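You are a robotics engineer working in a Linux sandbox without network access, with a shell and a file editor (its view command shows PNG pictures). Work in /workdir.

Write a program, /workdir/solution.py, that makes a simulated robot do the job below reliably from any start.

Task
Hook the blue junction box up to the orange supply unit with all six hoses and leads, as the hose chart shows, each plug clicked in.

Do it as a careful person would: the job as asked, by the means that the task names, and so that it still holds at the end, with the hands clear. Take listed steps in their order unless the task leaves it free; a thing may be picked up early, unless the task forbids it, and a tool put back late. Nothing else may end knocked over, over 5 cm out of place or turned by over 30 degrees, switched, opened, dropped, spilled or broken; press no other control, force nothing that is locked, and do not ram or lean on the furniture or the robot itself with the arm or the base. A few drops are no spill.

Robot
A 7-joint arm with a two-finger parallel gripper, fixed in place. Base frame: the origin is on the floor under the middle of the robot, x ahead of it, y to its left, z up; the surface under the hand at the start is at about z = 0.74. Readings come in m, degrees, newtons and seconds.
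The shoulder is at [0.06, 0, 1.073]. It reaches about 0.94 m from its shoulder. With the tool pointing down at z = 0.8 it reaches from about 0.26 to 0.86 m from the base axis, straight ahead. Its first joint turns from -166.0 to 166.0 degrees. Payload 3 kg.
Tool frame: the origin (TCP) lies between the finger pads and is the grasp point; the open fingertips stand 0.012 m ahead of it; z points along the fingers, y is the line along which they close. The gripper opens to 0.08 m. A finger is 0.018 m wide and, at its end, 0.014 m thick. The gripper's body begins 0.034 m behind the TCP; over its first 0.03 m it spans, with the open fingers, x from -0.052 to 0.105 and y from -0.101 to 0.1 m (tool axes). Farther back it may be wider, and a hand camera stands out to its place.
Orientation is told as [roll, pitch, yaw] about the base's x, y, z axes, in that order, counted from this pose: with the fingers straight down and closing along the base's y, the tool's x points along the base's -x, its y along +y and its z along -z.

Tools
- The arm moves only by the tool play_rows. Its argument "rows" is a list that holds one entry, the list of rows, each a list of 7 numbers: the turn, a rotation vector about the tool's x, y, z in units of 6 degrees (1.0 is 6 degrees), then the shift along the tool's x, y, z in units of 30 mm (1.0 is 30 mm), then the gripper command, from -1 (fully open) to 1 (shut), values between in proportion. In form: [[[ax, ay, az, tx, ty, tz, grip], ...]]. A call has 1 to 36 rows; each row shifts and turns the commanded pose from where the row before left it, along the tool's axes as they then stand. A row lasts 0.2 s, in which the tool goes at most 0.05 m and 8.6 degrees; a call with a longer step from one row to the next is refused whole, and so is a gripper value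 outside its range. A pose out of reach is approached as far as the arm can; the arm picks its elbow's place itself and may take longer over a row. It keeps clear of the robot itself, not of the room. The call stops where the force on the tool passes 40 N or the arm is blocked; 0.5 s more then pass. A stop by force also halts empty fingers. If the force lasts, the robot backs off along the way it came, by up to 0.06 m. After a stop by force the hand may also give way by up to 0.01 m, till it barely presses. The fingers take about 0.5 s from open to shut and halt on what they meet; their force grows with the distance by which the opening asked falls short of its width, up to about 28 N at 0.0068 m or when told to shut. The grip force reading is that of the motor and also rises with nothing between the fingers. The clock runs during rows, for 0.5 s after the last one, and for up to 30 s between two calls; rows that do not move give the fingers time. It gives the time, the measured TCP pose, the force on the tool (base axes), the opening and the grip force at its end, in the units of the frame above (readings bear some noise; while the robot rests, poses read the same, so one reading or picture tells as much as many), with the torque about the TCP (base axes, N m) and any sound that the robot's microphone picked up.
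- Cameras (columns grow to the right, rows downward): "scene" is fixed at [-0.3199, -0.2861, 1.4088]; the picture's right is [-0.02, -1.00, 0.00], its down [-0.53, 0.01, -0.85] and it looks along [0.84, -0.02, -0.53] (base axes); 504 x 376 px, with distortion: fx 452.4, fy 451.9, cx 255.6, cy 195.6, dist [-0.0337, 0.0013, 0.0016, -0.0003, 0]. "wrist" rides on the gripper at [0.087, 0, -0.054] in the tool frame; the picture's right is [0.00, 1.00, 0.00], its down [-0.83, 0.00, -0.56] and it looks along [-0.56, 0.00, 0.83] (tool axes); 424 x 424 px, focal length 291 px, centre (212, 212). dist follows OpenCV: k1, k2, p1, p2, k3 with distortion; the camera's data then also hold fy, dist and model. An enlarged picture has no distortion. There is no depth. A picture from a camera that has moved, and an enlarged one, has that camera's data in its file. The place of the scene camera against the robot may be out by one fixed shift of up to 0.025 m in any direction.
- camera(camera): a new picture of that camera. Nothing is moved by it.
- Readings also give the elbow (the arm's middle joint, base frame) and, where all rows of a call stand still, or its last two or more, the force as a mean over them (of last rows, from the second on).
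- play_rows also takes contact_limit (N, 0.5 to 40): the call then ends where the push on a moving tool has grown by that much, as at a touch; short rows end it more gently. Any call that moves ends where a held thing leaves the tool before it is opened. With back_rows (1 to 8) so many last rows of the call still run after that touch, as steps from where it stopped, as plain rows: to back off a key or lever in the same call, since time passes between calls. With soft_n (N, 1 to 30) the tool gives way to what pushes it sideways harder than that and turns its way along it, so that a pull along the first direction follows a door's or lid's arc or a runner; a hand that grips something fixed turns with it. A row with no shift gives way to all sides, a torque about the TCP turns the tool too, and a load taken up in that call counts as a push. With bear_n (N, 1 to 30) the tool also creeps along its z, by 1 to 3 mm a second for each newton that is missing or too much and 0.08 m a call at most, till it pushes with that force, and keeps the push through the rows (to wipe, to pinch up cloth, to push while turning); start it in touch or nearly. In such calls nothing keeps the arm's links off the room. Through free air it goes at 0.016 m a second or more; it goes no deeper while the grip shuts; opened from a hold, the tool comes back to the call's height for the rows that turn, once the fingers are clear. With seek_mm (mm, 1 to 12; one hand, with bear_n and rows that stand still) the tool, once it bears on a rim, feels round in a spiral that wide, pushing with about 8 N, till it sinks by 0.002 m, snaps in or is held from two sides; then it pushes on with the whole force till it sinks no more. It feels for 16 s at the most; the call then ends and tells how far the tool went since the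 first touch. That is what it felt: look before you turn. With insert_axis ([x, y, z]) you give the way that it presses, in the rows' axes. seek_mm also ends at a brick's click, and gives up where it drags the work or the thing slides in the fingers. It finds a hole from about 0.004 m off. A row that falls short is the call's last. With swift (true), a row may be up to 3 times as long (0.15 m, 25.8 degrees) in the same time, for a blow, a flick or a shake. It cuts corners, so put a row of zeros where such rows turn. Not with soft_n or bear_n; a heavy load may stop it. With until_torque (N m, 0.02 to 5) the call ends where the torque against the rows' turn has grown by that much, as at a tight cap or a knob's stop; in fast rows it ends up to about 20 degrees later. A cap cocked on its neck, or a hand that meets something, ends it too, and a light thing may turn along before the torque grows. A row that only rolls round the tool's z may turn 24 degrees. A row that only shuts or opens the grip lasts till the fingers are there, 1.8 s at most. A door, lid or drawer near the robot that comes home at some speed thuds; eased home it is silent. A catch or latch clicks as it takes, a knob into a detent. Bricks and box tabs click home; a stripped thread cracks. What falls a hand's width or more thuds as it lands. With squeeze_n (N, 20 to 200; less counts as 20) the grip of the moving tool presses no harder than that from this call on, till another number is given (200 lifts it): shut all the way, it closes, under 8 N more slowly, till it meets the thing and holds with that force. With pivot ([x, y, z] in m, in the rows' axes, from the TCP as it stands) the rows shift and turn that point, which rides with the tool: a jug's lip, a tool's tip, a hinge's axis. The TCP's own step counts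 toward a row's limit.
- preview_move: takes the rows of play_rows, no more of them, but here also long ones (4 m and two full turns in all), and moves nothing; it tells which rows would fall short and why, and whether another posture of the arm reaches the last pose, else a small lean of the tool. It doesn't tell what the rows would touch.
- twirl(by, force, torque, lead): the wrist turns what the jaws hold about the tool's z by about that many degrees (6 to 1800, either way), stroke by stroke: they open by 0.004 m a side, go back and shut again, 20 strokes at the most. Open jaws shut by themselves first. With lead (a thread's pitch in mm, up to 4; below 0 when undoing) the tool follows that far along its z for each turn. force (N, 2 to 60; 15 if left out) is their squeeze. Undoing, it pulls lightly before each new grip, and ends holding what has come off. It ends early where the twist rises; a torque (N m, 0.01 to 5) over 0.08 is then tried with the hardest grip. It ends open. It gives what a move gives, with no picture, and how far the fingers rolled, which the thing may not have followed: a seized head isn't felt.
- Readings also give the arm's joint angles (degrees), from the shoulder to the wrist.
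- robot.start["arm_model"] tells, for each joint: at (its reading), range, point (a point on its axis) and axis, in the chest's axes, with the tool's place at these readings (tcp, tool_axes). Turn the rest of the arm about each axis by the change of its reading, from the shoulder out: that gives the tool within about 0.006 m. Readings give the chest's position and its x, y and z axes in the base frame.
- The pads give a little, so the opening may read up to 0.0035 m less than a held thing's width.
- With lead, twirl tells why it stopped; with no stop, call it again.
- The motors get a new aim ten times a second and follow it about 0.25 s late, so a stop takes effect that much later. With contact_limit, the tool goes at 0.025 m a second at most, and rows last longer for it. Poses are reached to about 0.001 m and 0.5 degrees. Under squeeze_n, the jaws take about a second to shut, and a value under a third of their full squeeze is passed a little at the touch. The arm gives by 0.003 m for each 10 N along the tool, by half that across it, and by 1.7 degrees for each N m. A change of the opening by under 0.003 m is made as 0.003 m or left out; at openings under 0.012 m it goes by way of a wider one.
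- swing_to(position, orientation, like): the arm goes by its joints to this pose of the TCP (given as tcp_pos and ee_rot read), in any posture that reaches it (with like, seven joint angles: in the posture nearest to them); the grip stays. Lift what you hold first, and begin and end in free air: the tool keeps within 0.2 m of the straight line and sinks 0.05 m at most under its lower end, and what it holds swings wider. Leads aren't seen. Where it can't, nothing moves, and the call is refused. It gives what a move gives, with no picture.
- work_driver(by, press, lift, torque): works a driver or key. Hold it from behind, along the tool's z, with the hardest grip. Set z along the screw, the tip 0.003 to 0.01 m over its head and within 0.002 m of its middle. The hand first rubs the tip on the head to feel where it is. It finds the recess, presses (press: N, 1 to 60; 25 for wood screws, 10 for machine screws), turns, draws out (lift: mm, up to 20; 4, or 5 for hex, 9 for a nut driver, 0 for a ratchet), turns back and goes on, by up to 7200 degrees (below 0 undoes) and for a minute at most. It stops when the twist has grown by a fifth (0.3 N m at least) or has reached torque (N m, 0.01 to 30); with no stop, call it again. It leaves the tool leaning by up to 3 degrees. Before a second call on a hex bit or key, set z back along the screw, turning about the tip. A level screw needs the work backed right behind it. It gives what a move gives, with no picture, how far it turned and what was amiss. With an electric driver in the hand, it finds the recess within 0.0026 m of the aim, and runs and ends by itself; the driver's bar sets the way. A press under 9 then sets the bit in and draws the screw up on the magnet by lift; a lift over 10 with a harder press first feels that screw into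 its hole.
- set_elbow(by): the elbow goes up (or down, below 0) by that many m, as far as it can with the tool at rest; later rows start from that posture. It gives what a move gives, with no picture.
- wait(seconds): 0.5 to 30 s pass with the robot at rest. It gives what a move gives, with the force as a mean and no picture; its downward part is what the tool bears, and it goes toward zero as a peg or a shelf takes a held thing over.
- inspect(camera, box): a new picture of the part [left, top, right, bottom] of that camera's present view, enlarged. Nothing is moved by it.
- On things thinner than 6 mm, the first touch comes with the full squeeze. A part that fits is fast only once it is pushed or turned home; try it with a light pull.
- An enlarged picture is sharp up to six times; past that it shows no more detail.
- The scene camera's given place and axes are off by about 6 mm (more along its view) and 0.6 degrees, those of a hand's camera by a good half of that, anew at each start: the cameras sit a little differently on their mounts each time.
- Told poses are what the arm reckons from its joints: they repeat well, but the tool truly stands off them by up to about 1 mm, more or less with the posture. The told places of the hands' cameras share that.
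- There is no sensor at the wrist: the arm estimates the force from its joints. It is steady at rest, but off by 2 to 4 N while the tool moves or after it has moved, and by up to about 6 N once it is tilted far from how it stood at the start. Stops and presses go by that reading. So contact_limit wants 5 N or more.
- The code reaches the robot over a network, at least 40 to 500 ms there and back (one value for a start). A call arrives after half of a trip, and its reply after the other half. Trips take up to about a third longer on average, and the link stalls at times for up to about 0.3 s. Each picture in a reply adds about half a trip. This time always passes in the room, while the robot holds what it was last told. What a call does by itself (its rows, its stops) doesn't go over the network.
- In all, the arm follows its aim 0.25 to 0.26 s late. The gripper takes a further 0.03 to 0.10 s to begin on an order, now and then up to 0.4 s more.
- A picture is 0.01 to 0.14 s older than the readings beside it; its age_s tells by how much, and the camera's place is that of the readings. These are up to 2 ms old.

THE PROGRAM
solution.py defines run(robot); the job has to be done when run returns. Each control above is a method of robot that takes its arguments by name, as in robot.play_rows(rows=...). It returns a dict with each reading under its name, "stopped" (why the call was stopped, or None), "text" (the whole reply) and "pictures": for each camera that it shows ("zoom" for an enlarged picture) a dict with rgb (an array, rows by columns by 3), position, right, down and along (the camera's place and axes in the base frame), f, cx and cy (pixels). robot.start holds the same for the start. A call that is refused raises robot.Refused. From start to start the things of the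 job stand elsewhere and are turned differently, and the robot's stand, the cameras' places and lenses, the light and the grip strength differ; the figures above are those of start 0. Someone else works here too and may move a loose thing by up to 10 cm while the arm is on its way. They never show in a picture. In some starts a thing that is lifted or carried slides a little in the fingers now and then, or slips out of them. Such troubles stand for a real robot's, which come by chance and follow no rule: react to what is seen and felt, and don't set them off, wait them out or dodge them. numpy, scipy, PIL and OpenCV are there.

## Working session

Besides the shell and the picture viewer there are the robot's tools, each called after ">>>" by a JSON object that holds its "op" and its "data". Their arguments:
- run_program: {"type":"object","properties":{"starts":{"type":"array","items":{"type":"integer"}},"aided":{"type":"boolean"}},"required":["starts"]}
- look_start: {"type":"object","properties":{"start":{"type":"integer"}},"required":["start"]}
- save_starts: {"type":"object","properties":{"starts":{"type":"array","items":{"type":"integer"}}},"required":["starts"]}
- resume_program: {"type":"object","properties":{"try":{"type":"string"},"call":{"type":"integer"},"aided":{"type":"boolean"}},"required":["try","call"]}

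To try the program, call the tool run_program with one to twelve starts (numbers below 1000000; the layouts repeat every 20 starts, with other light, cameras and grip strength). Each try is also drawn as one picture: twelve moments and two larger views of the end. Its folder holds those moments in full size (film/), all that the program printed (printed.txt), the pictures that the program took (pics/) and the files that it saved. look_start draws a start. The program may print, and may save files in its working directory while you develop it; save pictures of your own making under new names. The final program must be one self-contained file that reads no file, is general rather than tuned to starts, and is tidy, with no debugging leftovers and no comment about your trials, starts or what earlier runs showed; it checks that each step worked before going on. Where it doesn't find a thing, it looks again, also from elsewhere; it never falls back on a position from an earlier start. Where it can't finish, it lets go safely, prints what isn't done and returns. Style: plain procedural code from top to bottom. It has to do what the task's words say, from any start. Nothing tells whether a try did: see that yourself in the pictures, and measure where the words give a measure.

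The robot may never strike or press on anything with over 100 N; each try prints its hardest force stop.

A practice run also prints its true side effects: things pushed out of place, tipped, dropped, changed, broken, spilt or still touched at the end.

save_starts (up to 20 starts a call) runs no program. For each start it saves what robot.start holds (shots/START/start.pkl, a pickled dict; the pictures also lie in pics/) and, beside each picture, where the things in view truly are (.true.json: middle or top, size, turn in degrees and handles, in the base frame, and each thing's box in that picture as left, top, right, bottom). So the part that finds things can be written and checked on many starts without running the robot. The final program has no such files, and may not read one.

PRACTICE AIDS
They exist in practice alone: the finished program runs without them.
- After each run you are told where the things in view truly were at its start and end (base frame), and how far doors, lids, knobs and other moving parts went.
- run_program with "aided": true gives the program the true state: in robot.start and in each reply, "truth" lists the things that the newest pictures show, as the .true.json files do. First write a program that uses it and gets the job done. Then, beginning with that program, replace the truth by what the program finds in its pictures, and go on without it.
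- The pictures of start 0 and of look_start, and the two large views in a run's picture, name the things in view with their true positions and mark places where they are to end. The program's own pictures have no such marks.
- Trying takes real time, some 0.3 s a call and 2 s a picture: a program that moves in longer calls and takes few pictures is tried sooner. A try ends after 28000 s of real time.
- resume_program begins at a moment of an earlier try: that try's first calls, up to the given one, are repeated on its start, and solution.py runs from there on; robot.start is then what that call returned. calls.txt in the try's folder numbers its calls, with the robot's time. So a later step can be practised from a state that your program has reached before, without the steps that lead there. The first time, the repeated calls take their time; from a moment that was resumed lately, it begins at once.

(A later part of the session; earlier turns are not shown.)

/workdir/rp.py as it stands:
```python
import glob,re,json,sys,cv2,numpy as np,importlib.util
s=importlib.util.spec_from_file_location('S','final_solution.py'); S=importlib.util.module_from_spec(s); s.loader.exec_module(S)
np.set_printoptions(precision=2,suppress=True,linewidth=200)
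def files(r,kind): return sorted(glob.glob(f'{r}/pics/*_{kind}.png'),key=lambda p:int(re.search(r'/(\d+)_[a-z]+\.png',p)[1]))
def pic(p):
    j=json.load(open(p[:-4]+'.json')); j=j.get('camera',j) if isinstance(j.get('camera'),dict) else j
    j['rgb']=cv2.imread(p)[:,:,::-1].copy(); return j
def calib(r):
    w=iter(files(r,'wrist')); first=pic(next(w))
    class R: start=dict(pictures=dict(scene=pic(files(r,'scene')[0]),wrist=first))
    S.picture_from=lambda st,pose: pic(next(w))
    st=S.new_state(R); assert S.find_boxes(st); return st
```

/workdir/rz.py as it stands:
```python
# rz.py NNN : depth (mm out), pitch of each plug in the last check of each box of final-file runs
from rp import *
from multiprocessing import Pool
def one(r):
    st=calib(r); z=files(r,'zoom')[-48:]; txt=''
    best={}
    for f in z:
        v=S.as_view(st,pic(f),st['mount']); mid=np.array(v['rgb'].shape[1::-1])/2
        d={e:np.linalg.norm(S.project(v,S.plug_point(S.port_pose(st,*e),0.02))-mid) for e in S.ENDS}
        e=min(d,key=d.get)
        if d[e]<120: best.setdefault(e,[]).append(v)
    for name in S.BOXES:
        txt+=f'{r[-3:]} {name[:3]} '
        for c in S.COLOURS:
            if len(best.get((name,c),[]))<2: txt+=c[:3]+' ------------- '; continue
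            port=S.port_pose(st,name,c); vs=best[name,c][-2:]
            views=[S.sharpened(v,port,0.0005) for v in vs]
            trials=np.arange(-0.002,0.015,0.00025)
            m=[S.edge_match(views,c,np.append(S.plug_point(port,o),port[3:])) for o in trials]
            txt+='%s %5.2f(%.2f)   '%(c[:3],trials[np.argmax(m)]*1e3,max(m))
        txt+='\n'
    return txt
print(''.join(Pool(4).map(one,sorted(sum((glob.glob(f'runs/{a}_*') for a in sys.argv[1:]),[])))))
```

>>> {"op": "resume_program", "data": {"try": "032_start258", "call": 529}}

```text
start 258: the program ran to its end; ended at 1695 s after 254 calls; force stops 0; side effects: none; picture: runs/038_start258/film.png
truly, at the start (base frame, m): white air hose middle [0.349, 0.533, 0.748]; white plug middle [0.192, 0.777, 0.748], turned 31.0 degrees; white plug middle [0.501, 0.288, 0.749], turned 17.0 degrees; yellow gas hose middle [0.243, 0.333, 0.744]; yellow plug middle [0.031, 0.532, 0.748], turned 47.0 degrees; yellow plug middle [0.455, 0.133, 0.748], turned 47.0 degrees; green control lead middle [0.481, 0.48, 0.744]; green plug middle [0.288, 0.699, 0.75], turned 36.0 degrees; green plug middle [0.69, 0.278, 0.75], turned 47.0 degrees; blue water hose middle [0.296, 0.367, 0.744]; blue plug middle [0.09, 0.573, 0.748], turned 45.0 degrees; blue plug middle [0.502, 0.161, 0.748], turned 45.0 degrees; red water hose middle [0.449, 0.404, 0.748]; red plug middle [0.232, 0.598, 0.748], turned 48.0 degrees; red plug middle [0.662, 0.207, 0.748], turned -133.0 degrees; black welding lead middle [0.329, 0.4, 0.745]
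truly, at the end (base frame, m): white air hose middle [0.313, 0.539, 0.776]; white plug middle [0.22, 0.764, 0.795], turned -45.0 degrees; white plug middle [0.534, 0.449, 0.795], turned -46.0 degrees; yellow gas hose middle [0.286, 0.513, 0.77]; yellow plug middle [0.26, 0.724, 0.795], turned -43.0 degrees; yellow plug middle [0.496, 0.489, 0.795], turned 137.0 degrees; green control lead middle [0.389, 0.461, 0.769]; green plug middle [0.297, 0.683, 0.794], turned -40.0 degrees; green plug middle [0.612, 0.368, 0.795], turned -47.0 degrees; blue water hose middle [0.365, 0.434, 0.773]; blue plug middle [0.339, 0.645, 0.795], turned -43.0 degrees; blue plug middle [0.575, 0.41, 0.795], turned 136.0 degrees; red water hose middle [0.47, 0.385, 0.779]; red plug middle [0.379, 0.606, 0.795], turned 136.0 degrees; red plug middle [0.693, 0.291, 0.795], turned 133.0 degrees; black welding lead middle [0.439, 0.351, 0.77]
real 326 steps 7 {'shift': 1, 'UNWIND': 1}
```

```bash
cd /workdir && cp final_solution.py solution.py; grep -v "down\|touch\|push\|seek" runs/038_start258/notes.txt | cut -c1-170 | head -24
```

```text
--- step 1 call 13 t 1229.8 plugs 6 seated 6
  hose black
  plans junction black 13:0.05 12:0.06 16:0.71 15:0.72
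  shift black [ -0.294  -0.345   0.013 243.19    0.   ] cost=0.095 step=13 p=[-0.232 -0.231  0.014] yaw=-111.6 skew=0 tilt=8 flip=0 opening=0.016 to [-0.174 -0.246  0.015
  pinch 0.0071
--- step 2 call 37 t 1287.2 plugs 6 seated 6
  hose black
  target junction black [ -0.184  -0.376   0.013 264.714   0.   ]
  close [ -0.184  -0.376   0.013 264.431   0.476] 0.5368 change [-0.659 -0.389  0.068 -0.284  0.476]
  connect black
  grasp 0.0224 0.037 15 0.0435 0.002 [-43.777  -0.111   3.902]
--- step 3 call 70 t 1352.7 plugs 5 seated 7
  hose black blus:0.4 bluj:0.5
  target supply black [-0.193  0.2    0.013 78.551  0.   ]
  close [-0.193  0.2    0.012 78.288  0.687] 0.5114 change [-0.017  0.01  -0.542 -0.263  0.687]
  connect black
  grasp 0.0224 0.037 15 0.0435 0.0055 [-42.969  -0.142   9.262]
--- step 4 call 103 t 1414.6 plugs 4 seated 8
  hose yellow
  target supply yellow [-0.317  0.324  0.009 91.3    0.   ]
  close [-0.318  0.324  0.011 91.491  1.726] 0.5748 change [-0.378  0.623  1.864  0.191  1.726]
  connect yellow
  grasp 0.0156 0.03 24.27 0.03336 0.002 [-33.188  -0.238   8.596]
--- step 5 call 136 t 1479.8 plugs 3 seated 9
```

```bash
cd /workdir && python3 final.py && python3 -m py_compile solution.py && diff old/final_031.py solution.py
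```

```text
1481 lines; longest 120
855a856,863
> def swing_out(points, yaws, skew, lever):
>     """Fingers that close askew swing the hose round to their own line, and with it whatever lies beside it.
>     Tells how far this takes its point `lever` ahead of the pinch out into the strip along the table's edge."""
>     before, *swung = (points[:, 0] + lever * heading(yaws + share * skew)[:, 0] for share in (0, 0.5, 1))
>     outermost = np.min(swung, 0)
>     return np.maximum(TABLE_EDGE + 0.08 - outermost, 0) * (outermost < before - 0.005)
> 
> 
866a875,876
>     ways = yaw_of(hose[steps - 1] - hose[steps + 1])
>     levers = np.minimum(0.01 * steps + size["pin"], 0.11), -0.05
871c881
<         yaws = yaw_of(hose[steps - 1] - hose[steps + 1]) + skew + flips
---
>         yaws = ways + skew + flips
873c883,884
<         barred = (abs(skew) > 35) & (steps > 14) & (p[:, 0] < -0.1) | ~on_table(p)
---
>         swing = np.max([swing_out(p, ways, skew, lever) for lever in levers], 0)
>         barred = (abs(skew) > 35) & (steps > 14) & (p[:, 0] < -0.1) | ~on_table(p) | (swing > 0.045)
877c888
<                 - 150 * depths + 0.8 + spread * state["dice"].random(len(steps)))
---
>                 - 150 * depths + 80 * swing + 0.8 + spread * state["dice"].random(len(steps)))
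1144c1155
<     share is the camera's. A plug that doesn't show clearly counts as standing out a little, at the least."""
---
>     share is the camera's. A plug that doesn't show as a straight one counts as standing out a little, at the least."""
1160c1171,1172
<     return dict(zip(ports, np.maximum(depths, 0.001 * (matches.max(1) < 0.22))))
---
>     doubtful = matches.max(1) < [0.22 if colour == "white" else 0.32 for colour in ports]
>     return dict(zip(ports, np.maximum(depths, 0.001 * doubtful)))
1261a1274,1278
> def feel_in(state, axes):
>     """Presses the held plug towards the panel and feels round until it sinks in or is held all round."""
>     play(state, still_rows(state, 10), bear_n=26, seek_mm=7, insert_axis=(axes.T @ facing(axes)).tolist())
> 
> 
1272c1289
<             play(state, still_rows(state, 10), bear_n=26, seek_mm=7, insert_axis=(pose[1].T @ inward).tolist())
---
>             feel_in(state, pose[1])
1287c1304
<     """Feels for a plug that stands `out` of its port and pushes it all the way in. False if it isn't there."""
---
>     """Takes a plug that stands `out` of its port and works it all the way in and straight. False if it isn't there."""
1294a1312,1313
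>         feel_in(state, pose[1])
>         ease_off(state)
```

>>> {"op": "run_program", "data": {"starts": [272,273,274,275,276,277,278,279], "aided": false}}

```text
start 272: the program ran to its end; ended at 1228 s after 664 calls; force stops 0; side effects: none; picture: runs/039_start272/film.png
truly, at the start (base frame, m): white air hose middle [0.571, 0.214, 0.744]; white plug middle [0.567, 0.505, 0.748], turned 1.0 degrees; white plug middle [0.576, -0.077, 0.748], turned 1.0 degrees; yellow gas hose middle [0.434, 0.246, 0.744]; yellow plug middle [0.433, 0.537, 0.748], turned 0.0 degrees; yellow plug middle [0.434, -0.045, 0.748], turned 0.0 degrees; green control lead middle [0.67, 0.093, 0.744]; green plug middle [0.681, 0.385, 0.75], turned -2.0 degrees; green plug middle [0.658, -0.199, 0.75], turned -2.0 degrees; blue water hose middle [0.468, 0.15, 0.744]; blue plug middle [0.469, 0.442, 0.748], turned 0.0 degrees; blue plug middle [0.469, -0.141, 0.748], turned 0.0 degrees; red water hose middle [0.533, 0.03, 0.744]; red plug middle [0.531, 0.322, 0.748], turned 0.0 degrees; red plug middle [0.523, -0.261, 0.748], turned -3.0 degrees; black welding lead middle [0.515, 0.15, 0.745]
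truly, at the end (base frame, m): white air hose middle [0.602, 0.265, 0.776]; white plug middle [0.696, 0.485, 0.795], turned -89.0 degrees; white plug middle [0.696, 0.04, 0.795], turned 90.0 degrees; yellow gas hose middle [0.564, 0.26, 0.773]; yellow plug middle [0.696, 0.429, 0.795], turned -89.0 degrees; yellow plug middle [0.696, 0.095, 0.795], turned 91.0 degrees; green control lead middle [0.599, 0.149, 0.774]; green plug middle [0.693, 0.373, 0.795], turned -89.0 degrees; green plug middle [0.693, -0.072, 0.795], turned -91.0 degrees; blue water hose middle [0.565, 0.151, 0.775]; blue plug middle [0.696, 0.317, 0.795], turned -88.0 degrees; blue plug middle [0.696, -0.017, 0.795], turned 89.0 degrees; red water hose middle [0.6, 0.04, 0.78]; red plug middle [0.696, 0.261, 0.795], turned -87.0 degrees; red plug middle [0.696, -0.184, 0.795], turned 90.0 degrees; black welding lead middle [0.555, 0.038, 0.772]
All six hoses are connected at both ends.

start 273: the program ran to its end; ended at 1443 s after 692 calls; force stops 0; side effects: none; picture: runs/039_start273/film.png
truly, at the start (base frame, m): white air hose middle [0.355, 0.444, 0.744]; white plug middle [0.16, 0.66, 0.748], turned 38.0 degrees; white plug middle [0.557, 0.234, 0.748], turned 43.0 degrees; yellow gas hose middle [0.326, 0.283, 0.744]; yellow plug middle [0.128, 0.496, 0.748], turned 43.0 degrees; yellow plug middle [0.524, 0.07, 0.748], turned 43.0 degrees; green control lead middle [0.477, 0.48, 0.744]; green plug middle [0.287, 0.703, 0.75], turned 36.0 degrees; green plug middle [0.67, 0.263, 0.75], turned 41.0 degrees; blue water hose middle [0.305, 0.392, 0.744]; blue plug middle [0.107, 0.607, 0.748], turned 43.0 degrees; blue plug middle [0.503, 0.179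, 0.748], turned 43.0 degrees; red water hose middle [0.416, 0.458, 0.744]; red plug middle [0.214, 0.668, 0.748], turned 43.0 degrees; red plug middle [0.618, 0.248, 0.748], turned 44.0 degrees; black welding lead middle [0.303, 0.521, 0.747]
truly, at the end (base frame, m): white air hose middle [0.309, 0.541, 0.782]; white plug middle [0.22, 0.764, 0.795], turned -43.0 degrees; white plug middle [0.535, 0.449, 0.795], turned 134.0 degrees; yellow gas hose middle [0.285, 0.514, 0.772]; yellow plug middle [0.26, 0.725, 0.795], turned -44.0 degrees; yellow plug middle [0.496, 0.489, 0.795], turned 135.0 degrees; green control lead middle [0.391, 0.459, 0.772]; green plug middle [0.297, 0.683, 0.795], turned -43.0 degrees; green plug middle [0.612, 0.368, 0.795], turned 136.0 degrees; blue water hose middle [0.364, 0.436, 0.774]; blue plug middle [0.339, 0.646, 0.795], turned -44.0 degrees; blue plug middle [0.575, 0.41, 0.795], turned 135.0 degrees; red water hose middle [0.468, 0.384, 0.776]; red plug middle [0.379, 0.606, 0.795], turned -44.0 degrees; red plug middle [0.693, 0.291, 0.795], turned 135.0 degrees; black welding lead middle [0.439, 0.349, 0.767]
All six hoses are connected at both ends.

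start 274: the program ran to its end; ended at 1315 s after 750 calls; force stops 0; side effects: none; picture: runs/039_start274/film.png
truly, at the start (base frame, m): white air hose middle [0.563, 0.2, 0.744]; white plug middle [0.563, 0.491, 0.748], turned 0.0 degrees; white plug middle [0.563, -0.091, 0.748], turned 0.0 degrees; yellow gas hose middle [0.421, 0.092, 0.744]; yellow plug middle [0.408, 0.383, 0.748], turned 2.0 degrees; yellow plug middle [0.433, -0.198, 0.748], turned 2.0 degrees; green control lead middle [0.665, 0.186, 0.744]; green plug middle [0.661, 0.478, 0.75], turned 0.0 degrees; green plug middle [0.666, -0.106, 0.75], turned 0.0 degrees; blue water hose middle [0.469, 0.2, 0.744]; blue plug middle [0.469, 0.492, 0.748], turned 0.0 degrees; blue plug middle [0.469, -0.092, 0.748], turned 0.0 degrees; red water hose middle [0.612, 0.144, 0.744]; red plug middle [0.604, 0.436, 0.748], turned 2.0 degrees; red plug middle [0.619, -0.147, 0.748], turned 2.0 degrees; black welding lead middle [0.515, 0.2, 0.745]
truly, at the end (base frame, m): white air hose middle [0.603, 0.313, 0.777]; white plug middle [0.696, 0.534, 0.795], turned -87.0 degrees; white plug middle [0.696, 0.089, 0.795], turned 90.0 degrees; yellow gas hose middle [0.565, 0.312, 0.77]; yellow plug middle [0.696, 0.479, 0.795], turned -89.0 degrees; yellow plug middle [0.696, 0.145, 0.795], turned 90.0 degrees; green control lead middle [0.6, 0.196, 0.77]; green plug middle [0.693, 0.423, 0.795], turned 88.0 degrees; green plug middle [0.692, -0.022, 0.796], turned 85.0 degrees; blue water hose middle [0.566, 0.2, 0.772]; blue plug middle [0.696, 0.367, 0.795], turned -89.0 degrees; blue plug middle [0.696, 0.033, 0.795], turned 91.0 degrees; red water hose middle [0.602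, 0.089, 0.775]; red plug middle [0.696, 0.31, 0.795], turned -88.0 degrees; red plug middle [0.696, -0.134, 0.795], turned 90.0 degrees; black welding lead middle [0.558, 0.088, 0.766]
A green plug did not go in and is laid back.
The green plug at the junction box does not look fully home.
All six hoses are connected at both ends.

start 275: the program ran to its end; ended at 1379 s after 796 calls; force stops 0; side effects: none; picture: runs/039_start275/film.png
truly, at the start (base frame, m): white air hose middle [0.513, 0.099, 0.744]; white plug middle [0.524, 0.39, 0.748], turned -2.0 degrees; white plug middle [0.501, -0.192, 0.748], turned -2.0 degrees; yellow gas hose middle [0.37, 0.142, 0.744]; yellow plug middle [0.37, 0.433, 0.748], turned -1.0 degrees; yellow plug middle [0.373, -0.149, 0.748], turned 0.0 degrees; green control lead middle [0.614, 0.082, 0.744]; green plug middle [0.618, 0.374, 0.75], turned -3.0 degrees; green plug middle [0.607, -0.209, 0.75], turned -4.0 degrees; blue water hose middle [0.407, 0.185, 0.746]; blue plug middle [0.437, 0.465, 0.748], turned -19.0 degrees; blue plug middle [0.507, -0.073, 0.761], turned 43.0 degrees; red water hose middle [0.581, 0.011, 0.745]; red plug middle [0.645, 0.295, 0.749], turned -7.0 degrees; red plug middle [0.527, -0.275, 0.748], turned -7.0 degrees; black welding lead middle [0.5, -0.045, 0.747]
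truly, at the end (base frame, m): white air hose middle [0.552, 0.213, 0.774]; white plug middle [0.646, 0.434, 0.795], turned -87.0 degrees; white plug middle [0.646, -0.01, 0.795], turned 90.0 degrees; yellow gas hose middle [0.516, 0.211, 0.768]; yellow plug middle [0.646, 0.379, 0.795], turned -89.0 degrees; yellow plug middle [0.646, 0.045, 0.794], turned 94.0 degrees; green control lead middle [0.55, 0.095, 0.773]; green plug middle [0.642, 0.322, 0.795], turned -88.0 degrees; green plug middle [0.643, -0.122, 0.795], turned 90.0 degrees; blue water hose middle [0.516, 0.1, 0.771]; blue plug middle [0.646, 0.267, 0.795], turned -90.0 degrees; blue plug middle [0.646, -0.067, 0.795], turned 90.0 degrees; red water hose middle [0.554, -0.01, 0.771]; red plug middle [0.646, 0.21, 0.795], turned -88.0 degrees; red plug middle [0.646, -0.234, 0.795], turned 91.0 degrees; black welding lead middle [0.509, -0.013, 0.765]
A green plug slipped out of the fingers.
A green plug slipped out of the fingers.
A black plug slipped out of the fingers.
The green plug at the supply box does not look fully home.
All six hoses are connected at both ends.

start 276: the program ran to its end; ended at 1149 s after 591 calls; force stops 0; side effects: none; picture: runs/039_start276/film.png
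truly, at the start (base frame, m): white air hose middle [0.612, 0.148, 0.744]; white plug middle [0.609, 0.439, 0.748], turned 0.0 degrees; white plug middle [0.614, -0.143, 0.748], turned 0.0 degrees; yellow gas hose middle [0.488, 0.049, 0.744]; yellow plug middle [0.482, 0.34, 0.748], turned 1.0 degrees; yellow plug middle [0.495, -0.242, 0.748], turned 1.0 degrees; green control lead middle [0.706, -0.007, 0.744]; green plug middle [0.721, 0.285, 0.75], turned -3.0 degrees; green plug middle [0.688, -0.298, 0.75], turned -3.0 degrees; blue water hose middle [0.527, 0.149, 0.744]; blue plug middle [0.519, 0.44, 0.748], turned 2.0 degrees; blue plug middle [0.534, -0.143, 0.748], turned 1.0 degrees; red water hose middle [0.68, 0.136, 0.744]; red plug middle [0.7, 0.426, 0.748], turned -4.0 degrees; red plug middle [0.658, -0.155, 0.748], turned -4.0 degrees; black welding lead middle [0.562, -0.004, 0.745]
truly, at the end (base frame, m): white air hose middle [0.652, 0.213, 0.776]; white plug middle [0.746, 0.434, 0.795], turned -88.0 degrees; white plug middle [0.746, -0.011, 0.795], turned 90.0 degrees; yellow gas hose middle [0.616, 0.212, 0.769]; yellow plug middle [0.746, 0.379, 0.795], turned -89.0 degrees; yellow plug middle [0.746, 0.045, 0.795], turned 90.0 degrees; green control lead middle [0.651, 0.099, 0.77]; green plug middle [0.743, 0.322, 0.795], turned -89.0 degrees; green plug middle [0.743, -0.123, 0.795], turned -91.0 degrees; blue water hose middle [0.616, 0.1, 0.771]; blue plug middle [0.746, 0.267, 0.795], turned -89.0 degrees; blue plug middle [0.746, -0.067, 0.795], turned 90.0 degrees; red water hose middle [0.652, -0.01, 0.774]; red plug middle [0.746, 0.21, 0.795], turned -88.0 degrees; red plug middle [0.746, -0.234, 0.795], turned 90.0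 degrees; black welding lead middle [0.608, -0.012, 0.765]
The green plug at the supply box does not look fully home.
All six hoses are connected at both ends.

start 277: the program ran to its end; ended at 1298 s after 738 calls; force stops 0; side effects: none; picture: runs/039_start277/film.png
truly, at the start (base frame, m): white air hose middle [0.613, 0.1, 0.744]; white plug middle [0.613, 0.391, 0.748], turned 0.0 degrees; white plug middle [0.613, -0.191, 0.748], turned 0.0 degrees; yellow gas hose middle [0.467, 0.069, 0.744]; yellow plug middle [0.459, 0.36, 0.748], turned 1.0 degrees; yellow plug middle [0.474, -0.222, 0.748], turned 1.0 degrees; green control lead middle [0.715, 0.132, 0.744]; green plug middle [0.716, 0.424, 0.75], turned 0.0 degrees; green plug middle [0.714, -0.16, 0.75], turned 0.0 degrees; blue water hose middle [0.518, 0.092, 0.744]; blue plug middle [0.518, 0.383, 0.748], turned 0.0 degrees; blue plug middle [0.519, -0.2, 0.748], turned 0.0 degrees; red water hose middle [0.668, 0.054, 0.744]; red plug middle [0.669, 0.346, 0.748], turned 0.0 degrees; red plug middle [0.665, -0.237, 0.748], turned 0.0 degrees; black welding lead middle [0.565, 0.1, 0.745]
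truly, at the end (base frame, m): white air hose middle [0.652, 0.213, 0.775]; white plug middle [0.746, 0.434, 0.795], turned -88.0 degrees; white plug middle [0.746, -0.011, 0.795], turned 90.0 degrees; yellow gas hose middle [0.615, 0.211, 0.77]; yellow plug middle [0.746, 0.379, 0.795], turned -88.0 degrees; yellow plug middle [0.746, 0.045, 0.795], turned 91.0 degrees; green control lead middle [0.652, 0.1, 0.774]; green plug middle [0.743, 0.323, 0.795], turned -90.0 degrees; green plug middle [0.743, -0.123, 0.795], turned -91.0 degrees; blue water hose middle [0.615, 0.101, 0.773]; blue plug middle [0.746, 0.267, 0.795], turned -88.0 degrees; blue plug middle [0.746, -0.067, 0.795], turned 92.0 degrees; red water hose middle [0.652, -0.011, 0.771]; red plug middle [0.746, 0.211, 0.795], turned -89.0 degrees; red plug middle [0.746, -0.234, 0.795], turned -92.0 degrees; black welding lead middle [0.608, -0.012, 0.767]
A black plug slipped out of the fingers.
All six hoses are connected at both ends.

start 278: the program ran to its end; ended at 1682 s after 916 calls; force stops 1, the hardest at 40 N; side effects: none; picture: runs/039_start278/film.png
truly, at the start (base frame, m): white air hose middle [0.349, 0.533, 0.748]; white plug middle [0.192, 0.777, 0.748], turned 31.0 degrees; white plug middle [0.501, 0.288, 0.749], turned 17.0 degrees; yellow gas hose middle [0.243, 0.333, 0.744]; yellow plug middle [0.031, 0.532, 0.748], turned 47.0 degrees; yellow plug middle [0.455, 0.133, 0.748], turned 47.0 degrees; green control lead middle [0.481, 0.48, 0.744]; green plug middle [0.288, 0.699, 0.75], turned 36.0 degrees; green plug middle [0.69, 0.278, 0.75], turned 47.0 degrees; blue water hose middle [0.296, 0.367, 0.744]; blue plug middle [0.09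, 0.573, 0.748], turned 45.0 degrees; blue plug middle [0.502, 0.161, 0.748], turned 45.0 degrees; red water hose middle [0.449, 0.404, 0.748]; red plug middle [0.232, 0.598, 0.748], turned 48.0 degrees; red plug middle [0.662, 0.207, 0.748], turned -133.0 degrees; black welding lead middle [0.329, 0.4, 0.745]
truly, at the end (base frame, m): white air hose middle [0.311, 0.542, 0.772]; white plug middle [0.22, 0.764, 0.795], turned -43.0 degrees; white plug middle [0.535, 0.449, 0.795], turned 134.0 degrees; yellow gas hose middle [0.287, 0.513, 0.768]; yellow plug middle [0.26, 0.725, 0.795], turned -43.0 degrees; yellow plug middle [0.496, 0.489, 0.795], turned 136.0 degrees; green control lead middle [0.392, 0.463, 0.774]; green plug middle [0.297, 0.683, 0.795], turned 136.0 degrees; green plug middle [0.612, 0.368, 0.795], turned 134.0 degrees; blue water hose middle [0.364, 0.435, 0.771]; blue plug middle [0.339, 0.646, 0.795], turned -43.0 degrees; blue plug middle [0.575, 0.41, 0.795], turned 135.0 degrees; red water hose middle [0.469, 0.384, 0.776]; red plug middle [0.379, 0.606, 0.795], turned -43.0 degrees; red plug middle [0.693, 0.291, 0.795], turned 134.0 degrees; black welding lead middle [0.439, 0.35, 0.766]
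A white plug slipped out of the fingers.
A blue plug slipped out of the fingers.
The red plug at the junction box does not look fully home.
All six hoses are connected at both ends.

start 279: the program ran to its end; ended at 1336 s after 690 calls; force stops 0; side effects: none; picture: runs/039_start279/film.png
truly, at the start (base frame, m): white air hose middle [0.563, 0.2, 0.744]; white plug middle [0.563, 0.491, 0.748], turned 0.0 degrees; white plug middle [0.563, -0.091, 0.748], turned 0.0 degrees; yellow gas hose middle [0.423, 0.163, 0.744]; yellow plug middle [0.44, 0.454, 0.748], turned -3.0 degrees; yellow plug middle [0.406, -0.127, 0.748], turned -3.0 degrees; green control lead middle [0.669, 0.155, 0.744]; green plug middle [0.681, 0.447, 0.75], turned -2.0 degrees; green plug middle [0.656, -0.136, 0.75], turned -2.0 degrees; blue water hose middle [0.469, 0.246, 0.744]; blue plug middle [0.471, 0.538, 0.748], turned 0.0 degrees; blue plug middle [0.469, -0.045, 0.748], turned 0.0 degrees; red water hose middle [0.618, 0.251, 0.744]; red plug middle [0.63, 0.542, 0.748], turned -2.0 degrees; red plug middle [0.606, -0.04, 0.748], turned -2.0 degrees; black welding lead middle [0.515, 0.2, 0.745]
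truly, at the end (base frame, m): white air hose middle [0.605, 0.312, 0.776]; white plug middle [0.696, 0.535, 0.795], turned 91.0 degrees; white plug middle [0.696, 0.09, 0.795], turned 87.0 degrees; yellow gas hose middle [0.565, 0.309, 0.771]; yellow plug middle [0.696, 0.479, 0.795], turned -89.0 degrees; yellow plug middle [0.696, 0.145, 0.795], turned 90.0 degrees; green control lead middle [0.602, 0.199, 0.769]; green plug middle [0.693, 0.423, 0.795], turned -87.0 degrees; green plug middle [0.693, -0.022, 0.795], turned 90.0 degrees; blue water hose middle [0.565, 0.2, 0.772]; blue plug middle [0.696, 0.367, 0.795], turned -90.0 degrees; blue plug middle [0.696, 0.034, 0.795], turned 90.0 degrees; red water hose middle [0.602, 0.089, 0.773]; red plug middle [0.696, 0.311, 0.795], turned -89.0 degrees; red plug middle [0.697, -0.134, 0.795], turned -91.0 degrees; black welding lead middle [0.557, 0.088, 0.767]
The red plug at the supply box does not look fully home.
All six hoses are connected at both ends.
```

```bash
cd /workdir
python3 rz.py 039 | sed 's/   / /g'
```

```text
272 sup gre -1.50(0.49) red -1.00(0.56) whi -1.50(0.43) bla -1.50(0.56) blu -1.25(0.53) yel -1.25(0.48) 
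272 jun gre -1.75(0.43) red -1.50(0.45) whi -1.50(0.31) bla -1.50(0.48) blu -1.75(0.49) yel -1.50(0.44) 
273 sup gre -1.00(0.51) red -1.00(0.55) whi -1.50(0.48) bla -0.50(0.53) blu -1.00(0.51) yel -1.25(0.51) 
273 jun gre -1.00(0.45) red -1.00(0.34) whi -1.00(0.31) bla -1.00(0.44) blu -1.25(0.53) yel -1.00(0.54) 
274 sup gre -0.50(0.52) red -0.50(0.45) whi -0.50(0.28) bla -0.75(0.55) blu -0.50(0.55) yel -0.50(0.53) 
274 jun gre -0.50(0.32) red -0.75(0.40) whi -0.75(0.46) bla -0.50(0.41) blu -0.75(0.52) yel -0.75(0.57) 
275 sup gre  0.50(0.27) red  0.25(0.38) whi -0.25(0.24) bla  0.25(0.53) blu  0.00(0.51) yel -0.25(0.55) 
275 jun gre  0.25(0.44) red  0.25(0.42) whi  0.25(0.36) bla  0.00(0.51) blu  0.00(0.54) yel  0.50(0.51) 
276 sup gre -0.25(0.25) red  0.25(0.34) whi -0.75(0.26) bla  0.50(0.51) blu -0.25(0.42) yel -0.25(0.33) 
276 jun gre  1.00(0.48) red  1.00(0.34) whi  0.75(0.47) bla  1.25(0.37) blu  1.00(0.52) yel  0.50(0.46) 
277 sup gre -0.50(0.50) red -0.50(0.53) whi -0.75(0.28) bla -0.50(0.53) blu -0.25(0.55) yel -0.50(0.54) 
277 jun gre  0.00(0.53) red  0.00(0.43) whi  0.00(0.49) bla  0.00(0.47) blu  0.25(0.56) yel  0.00(0.57) 
278 sup gre -0.25(0.47) red  0.00(0.52) whi -0.50(0.41) bla  0.00(0.50) blu  0.00(0.51) yel  0.00(0.48) 
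278 jun gre  0.50(0.45) red  0.25(0.40) whi  0.50(0.37) bla  0.75(0.43) blu  0.50(0.53) yel  0.75(0.57) 
279 sup gre  1.25(0.33) red  1.00(0.39) whi  0.75(0.24) bla  1.00(0.41) blu  0.75(0.47) yel  1.25(0.47) 
279 jun gre  0.00(0.49) red  0.00(0.50) whi  0.50(0.50) bla  0.25(0.51) blu  0.25(0.55) yel  0.25(0.54) 
```

```bash
cd /workdir && cmp solution.py final_solution.py && cp solution.py old/final_039.py
```

```text
(no output)
```

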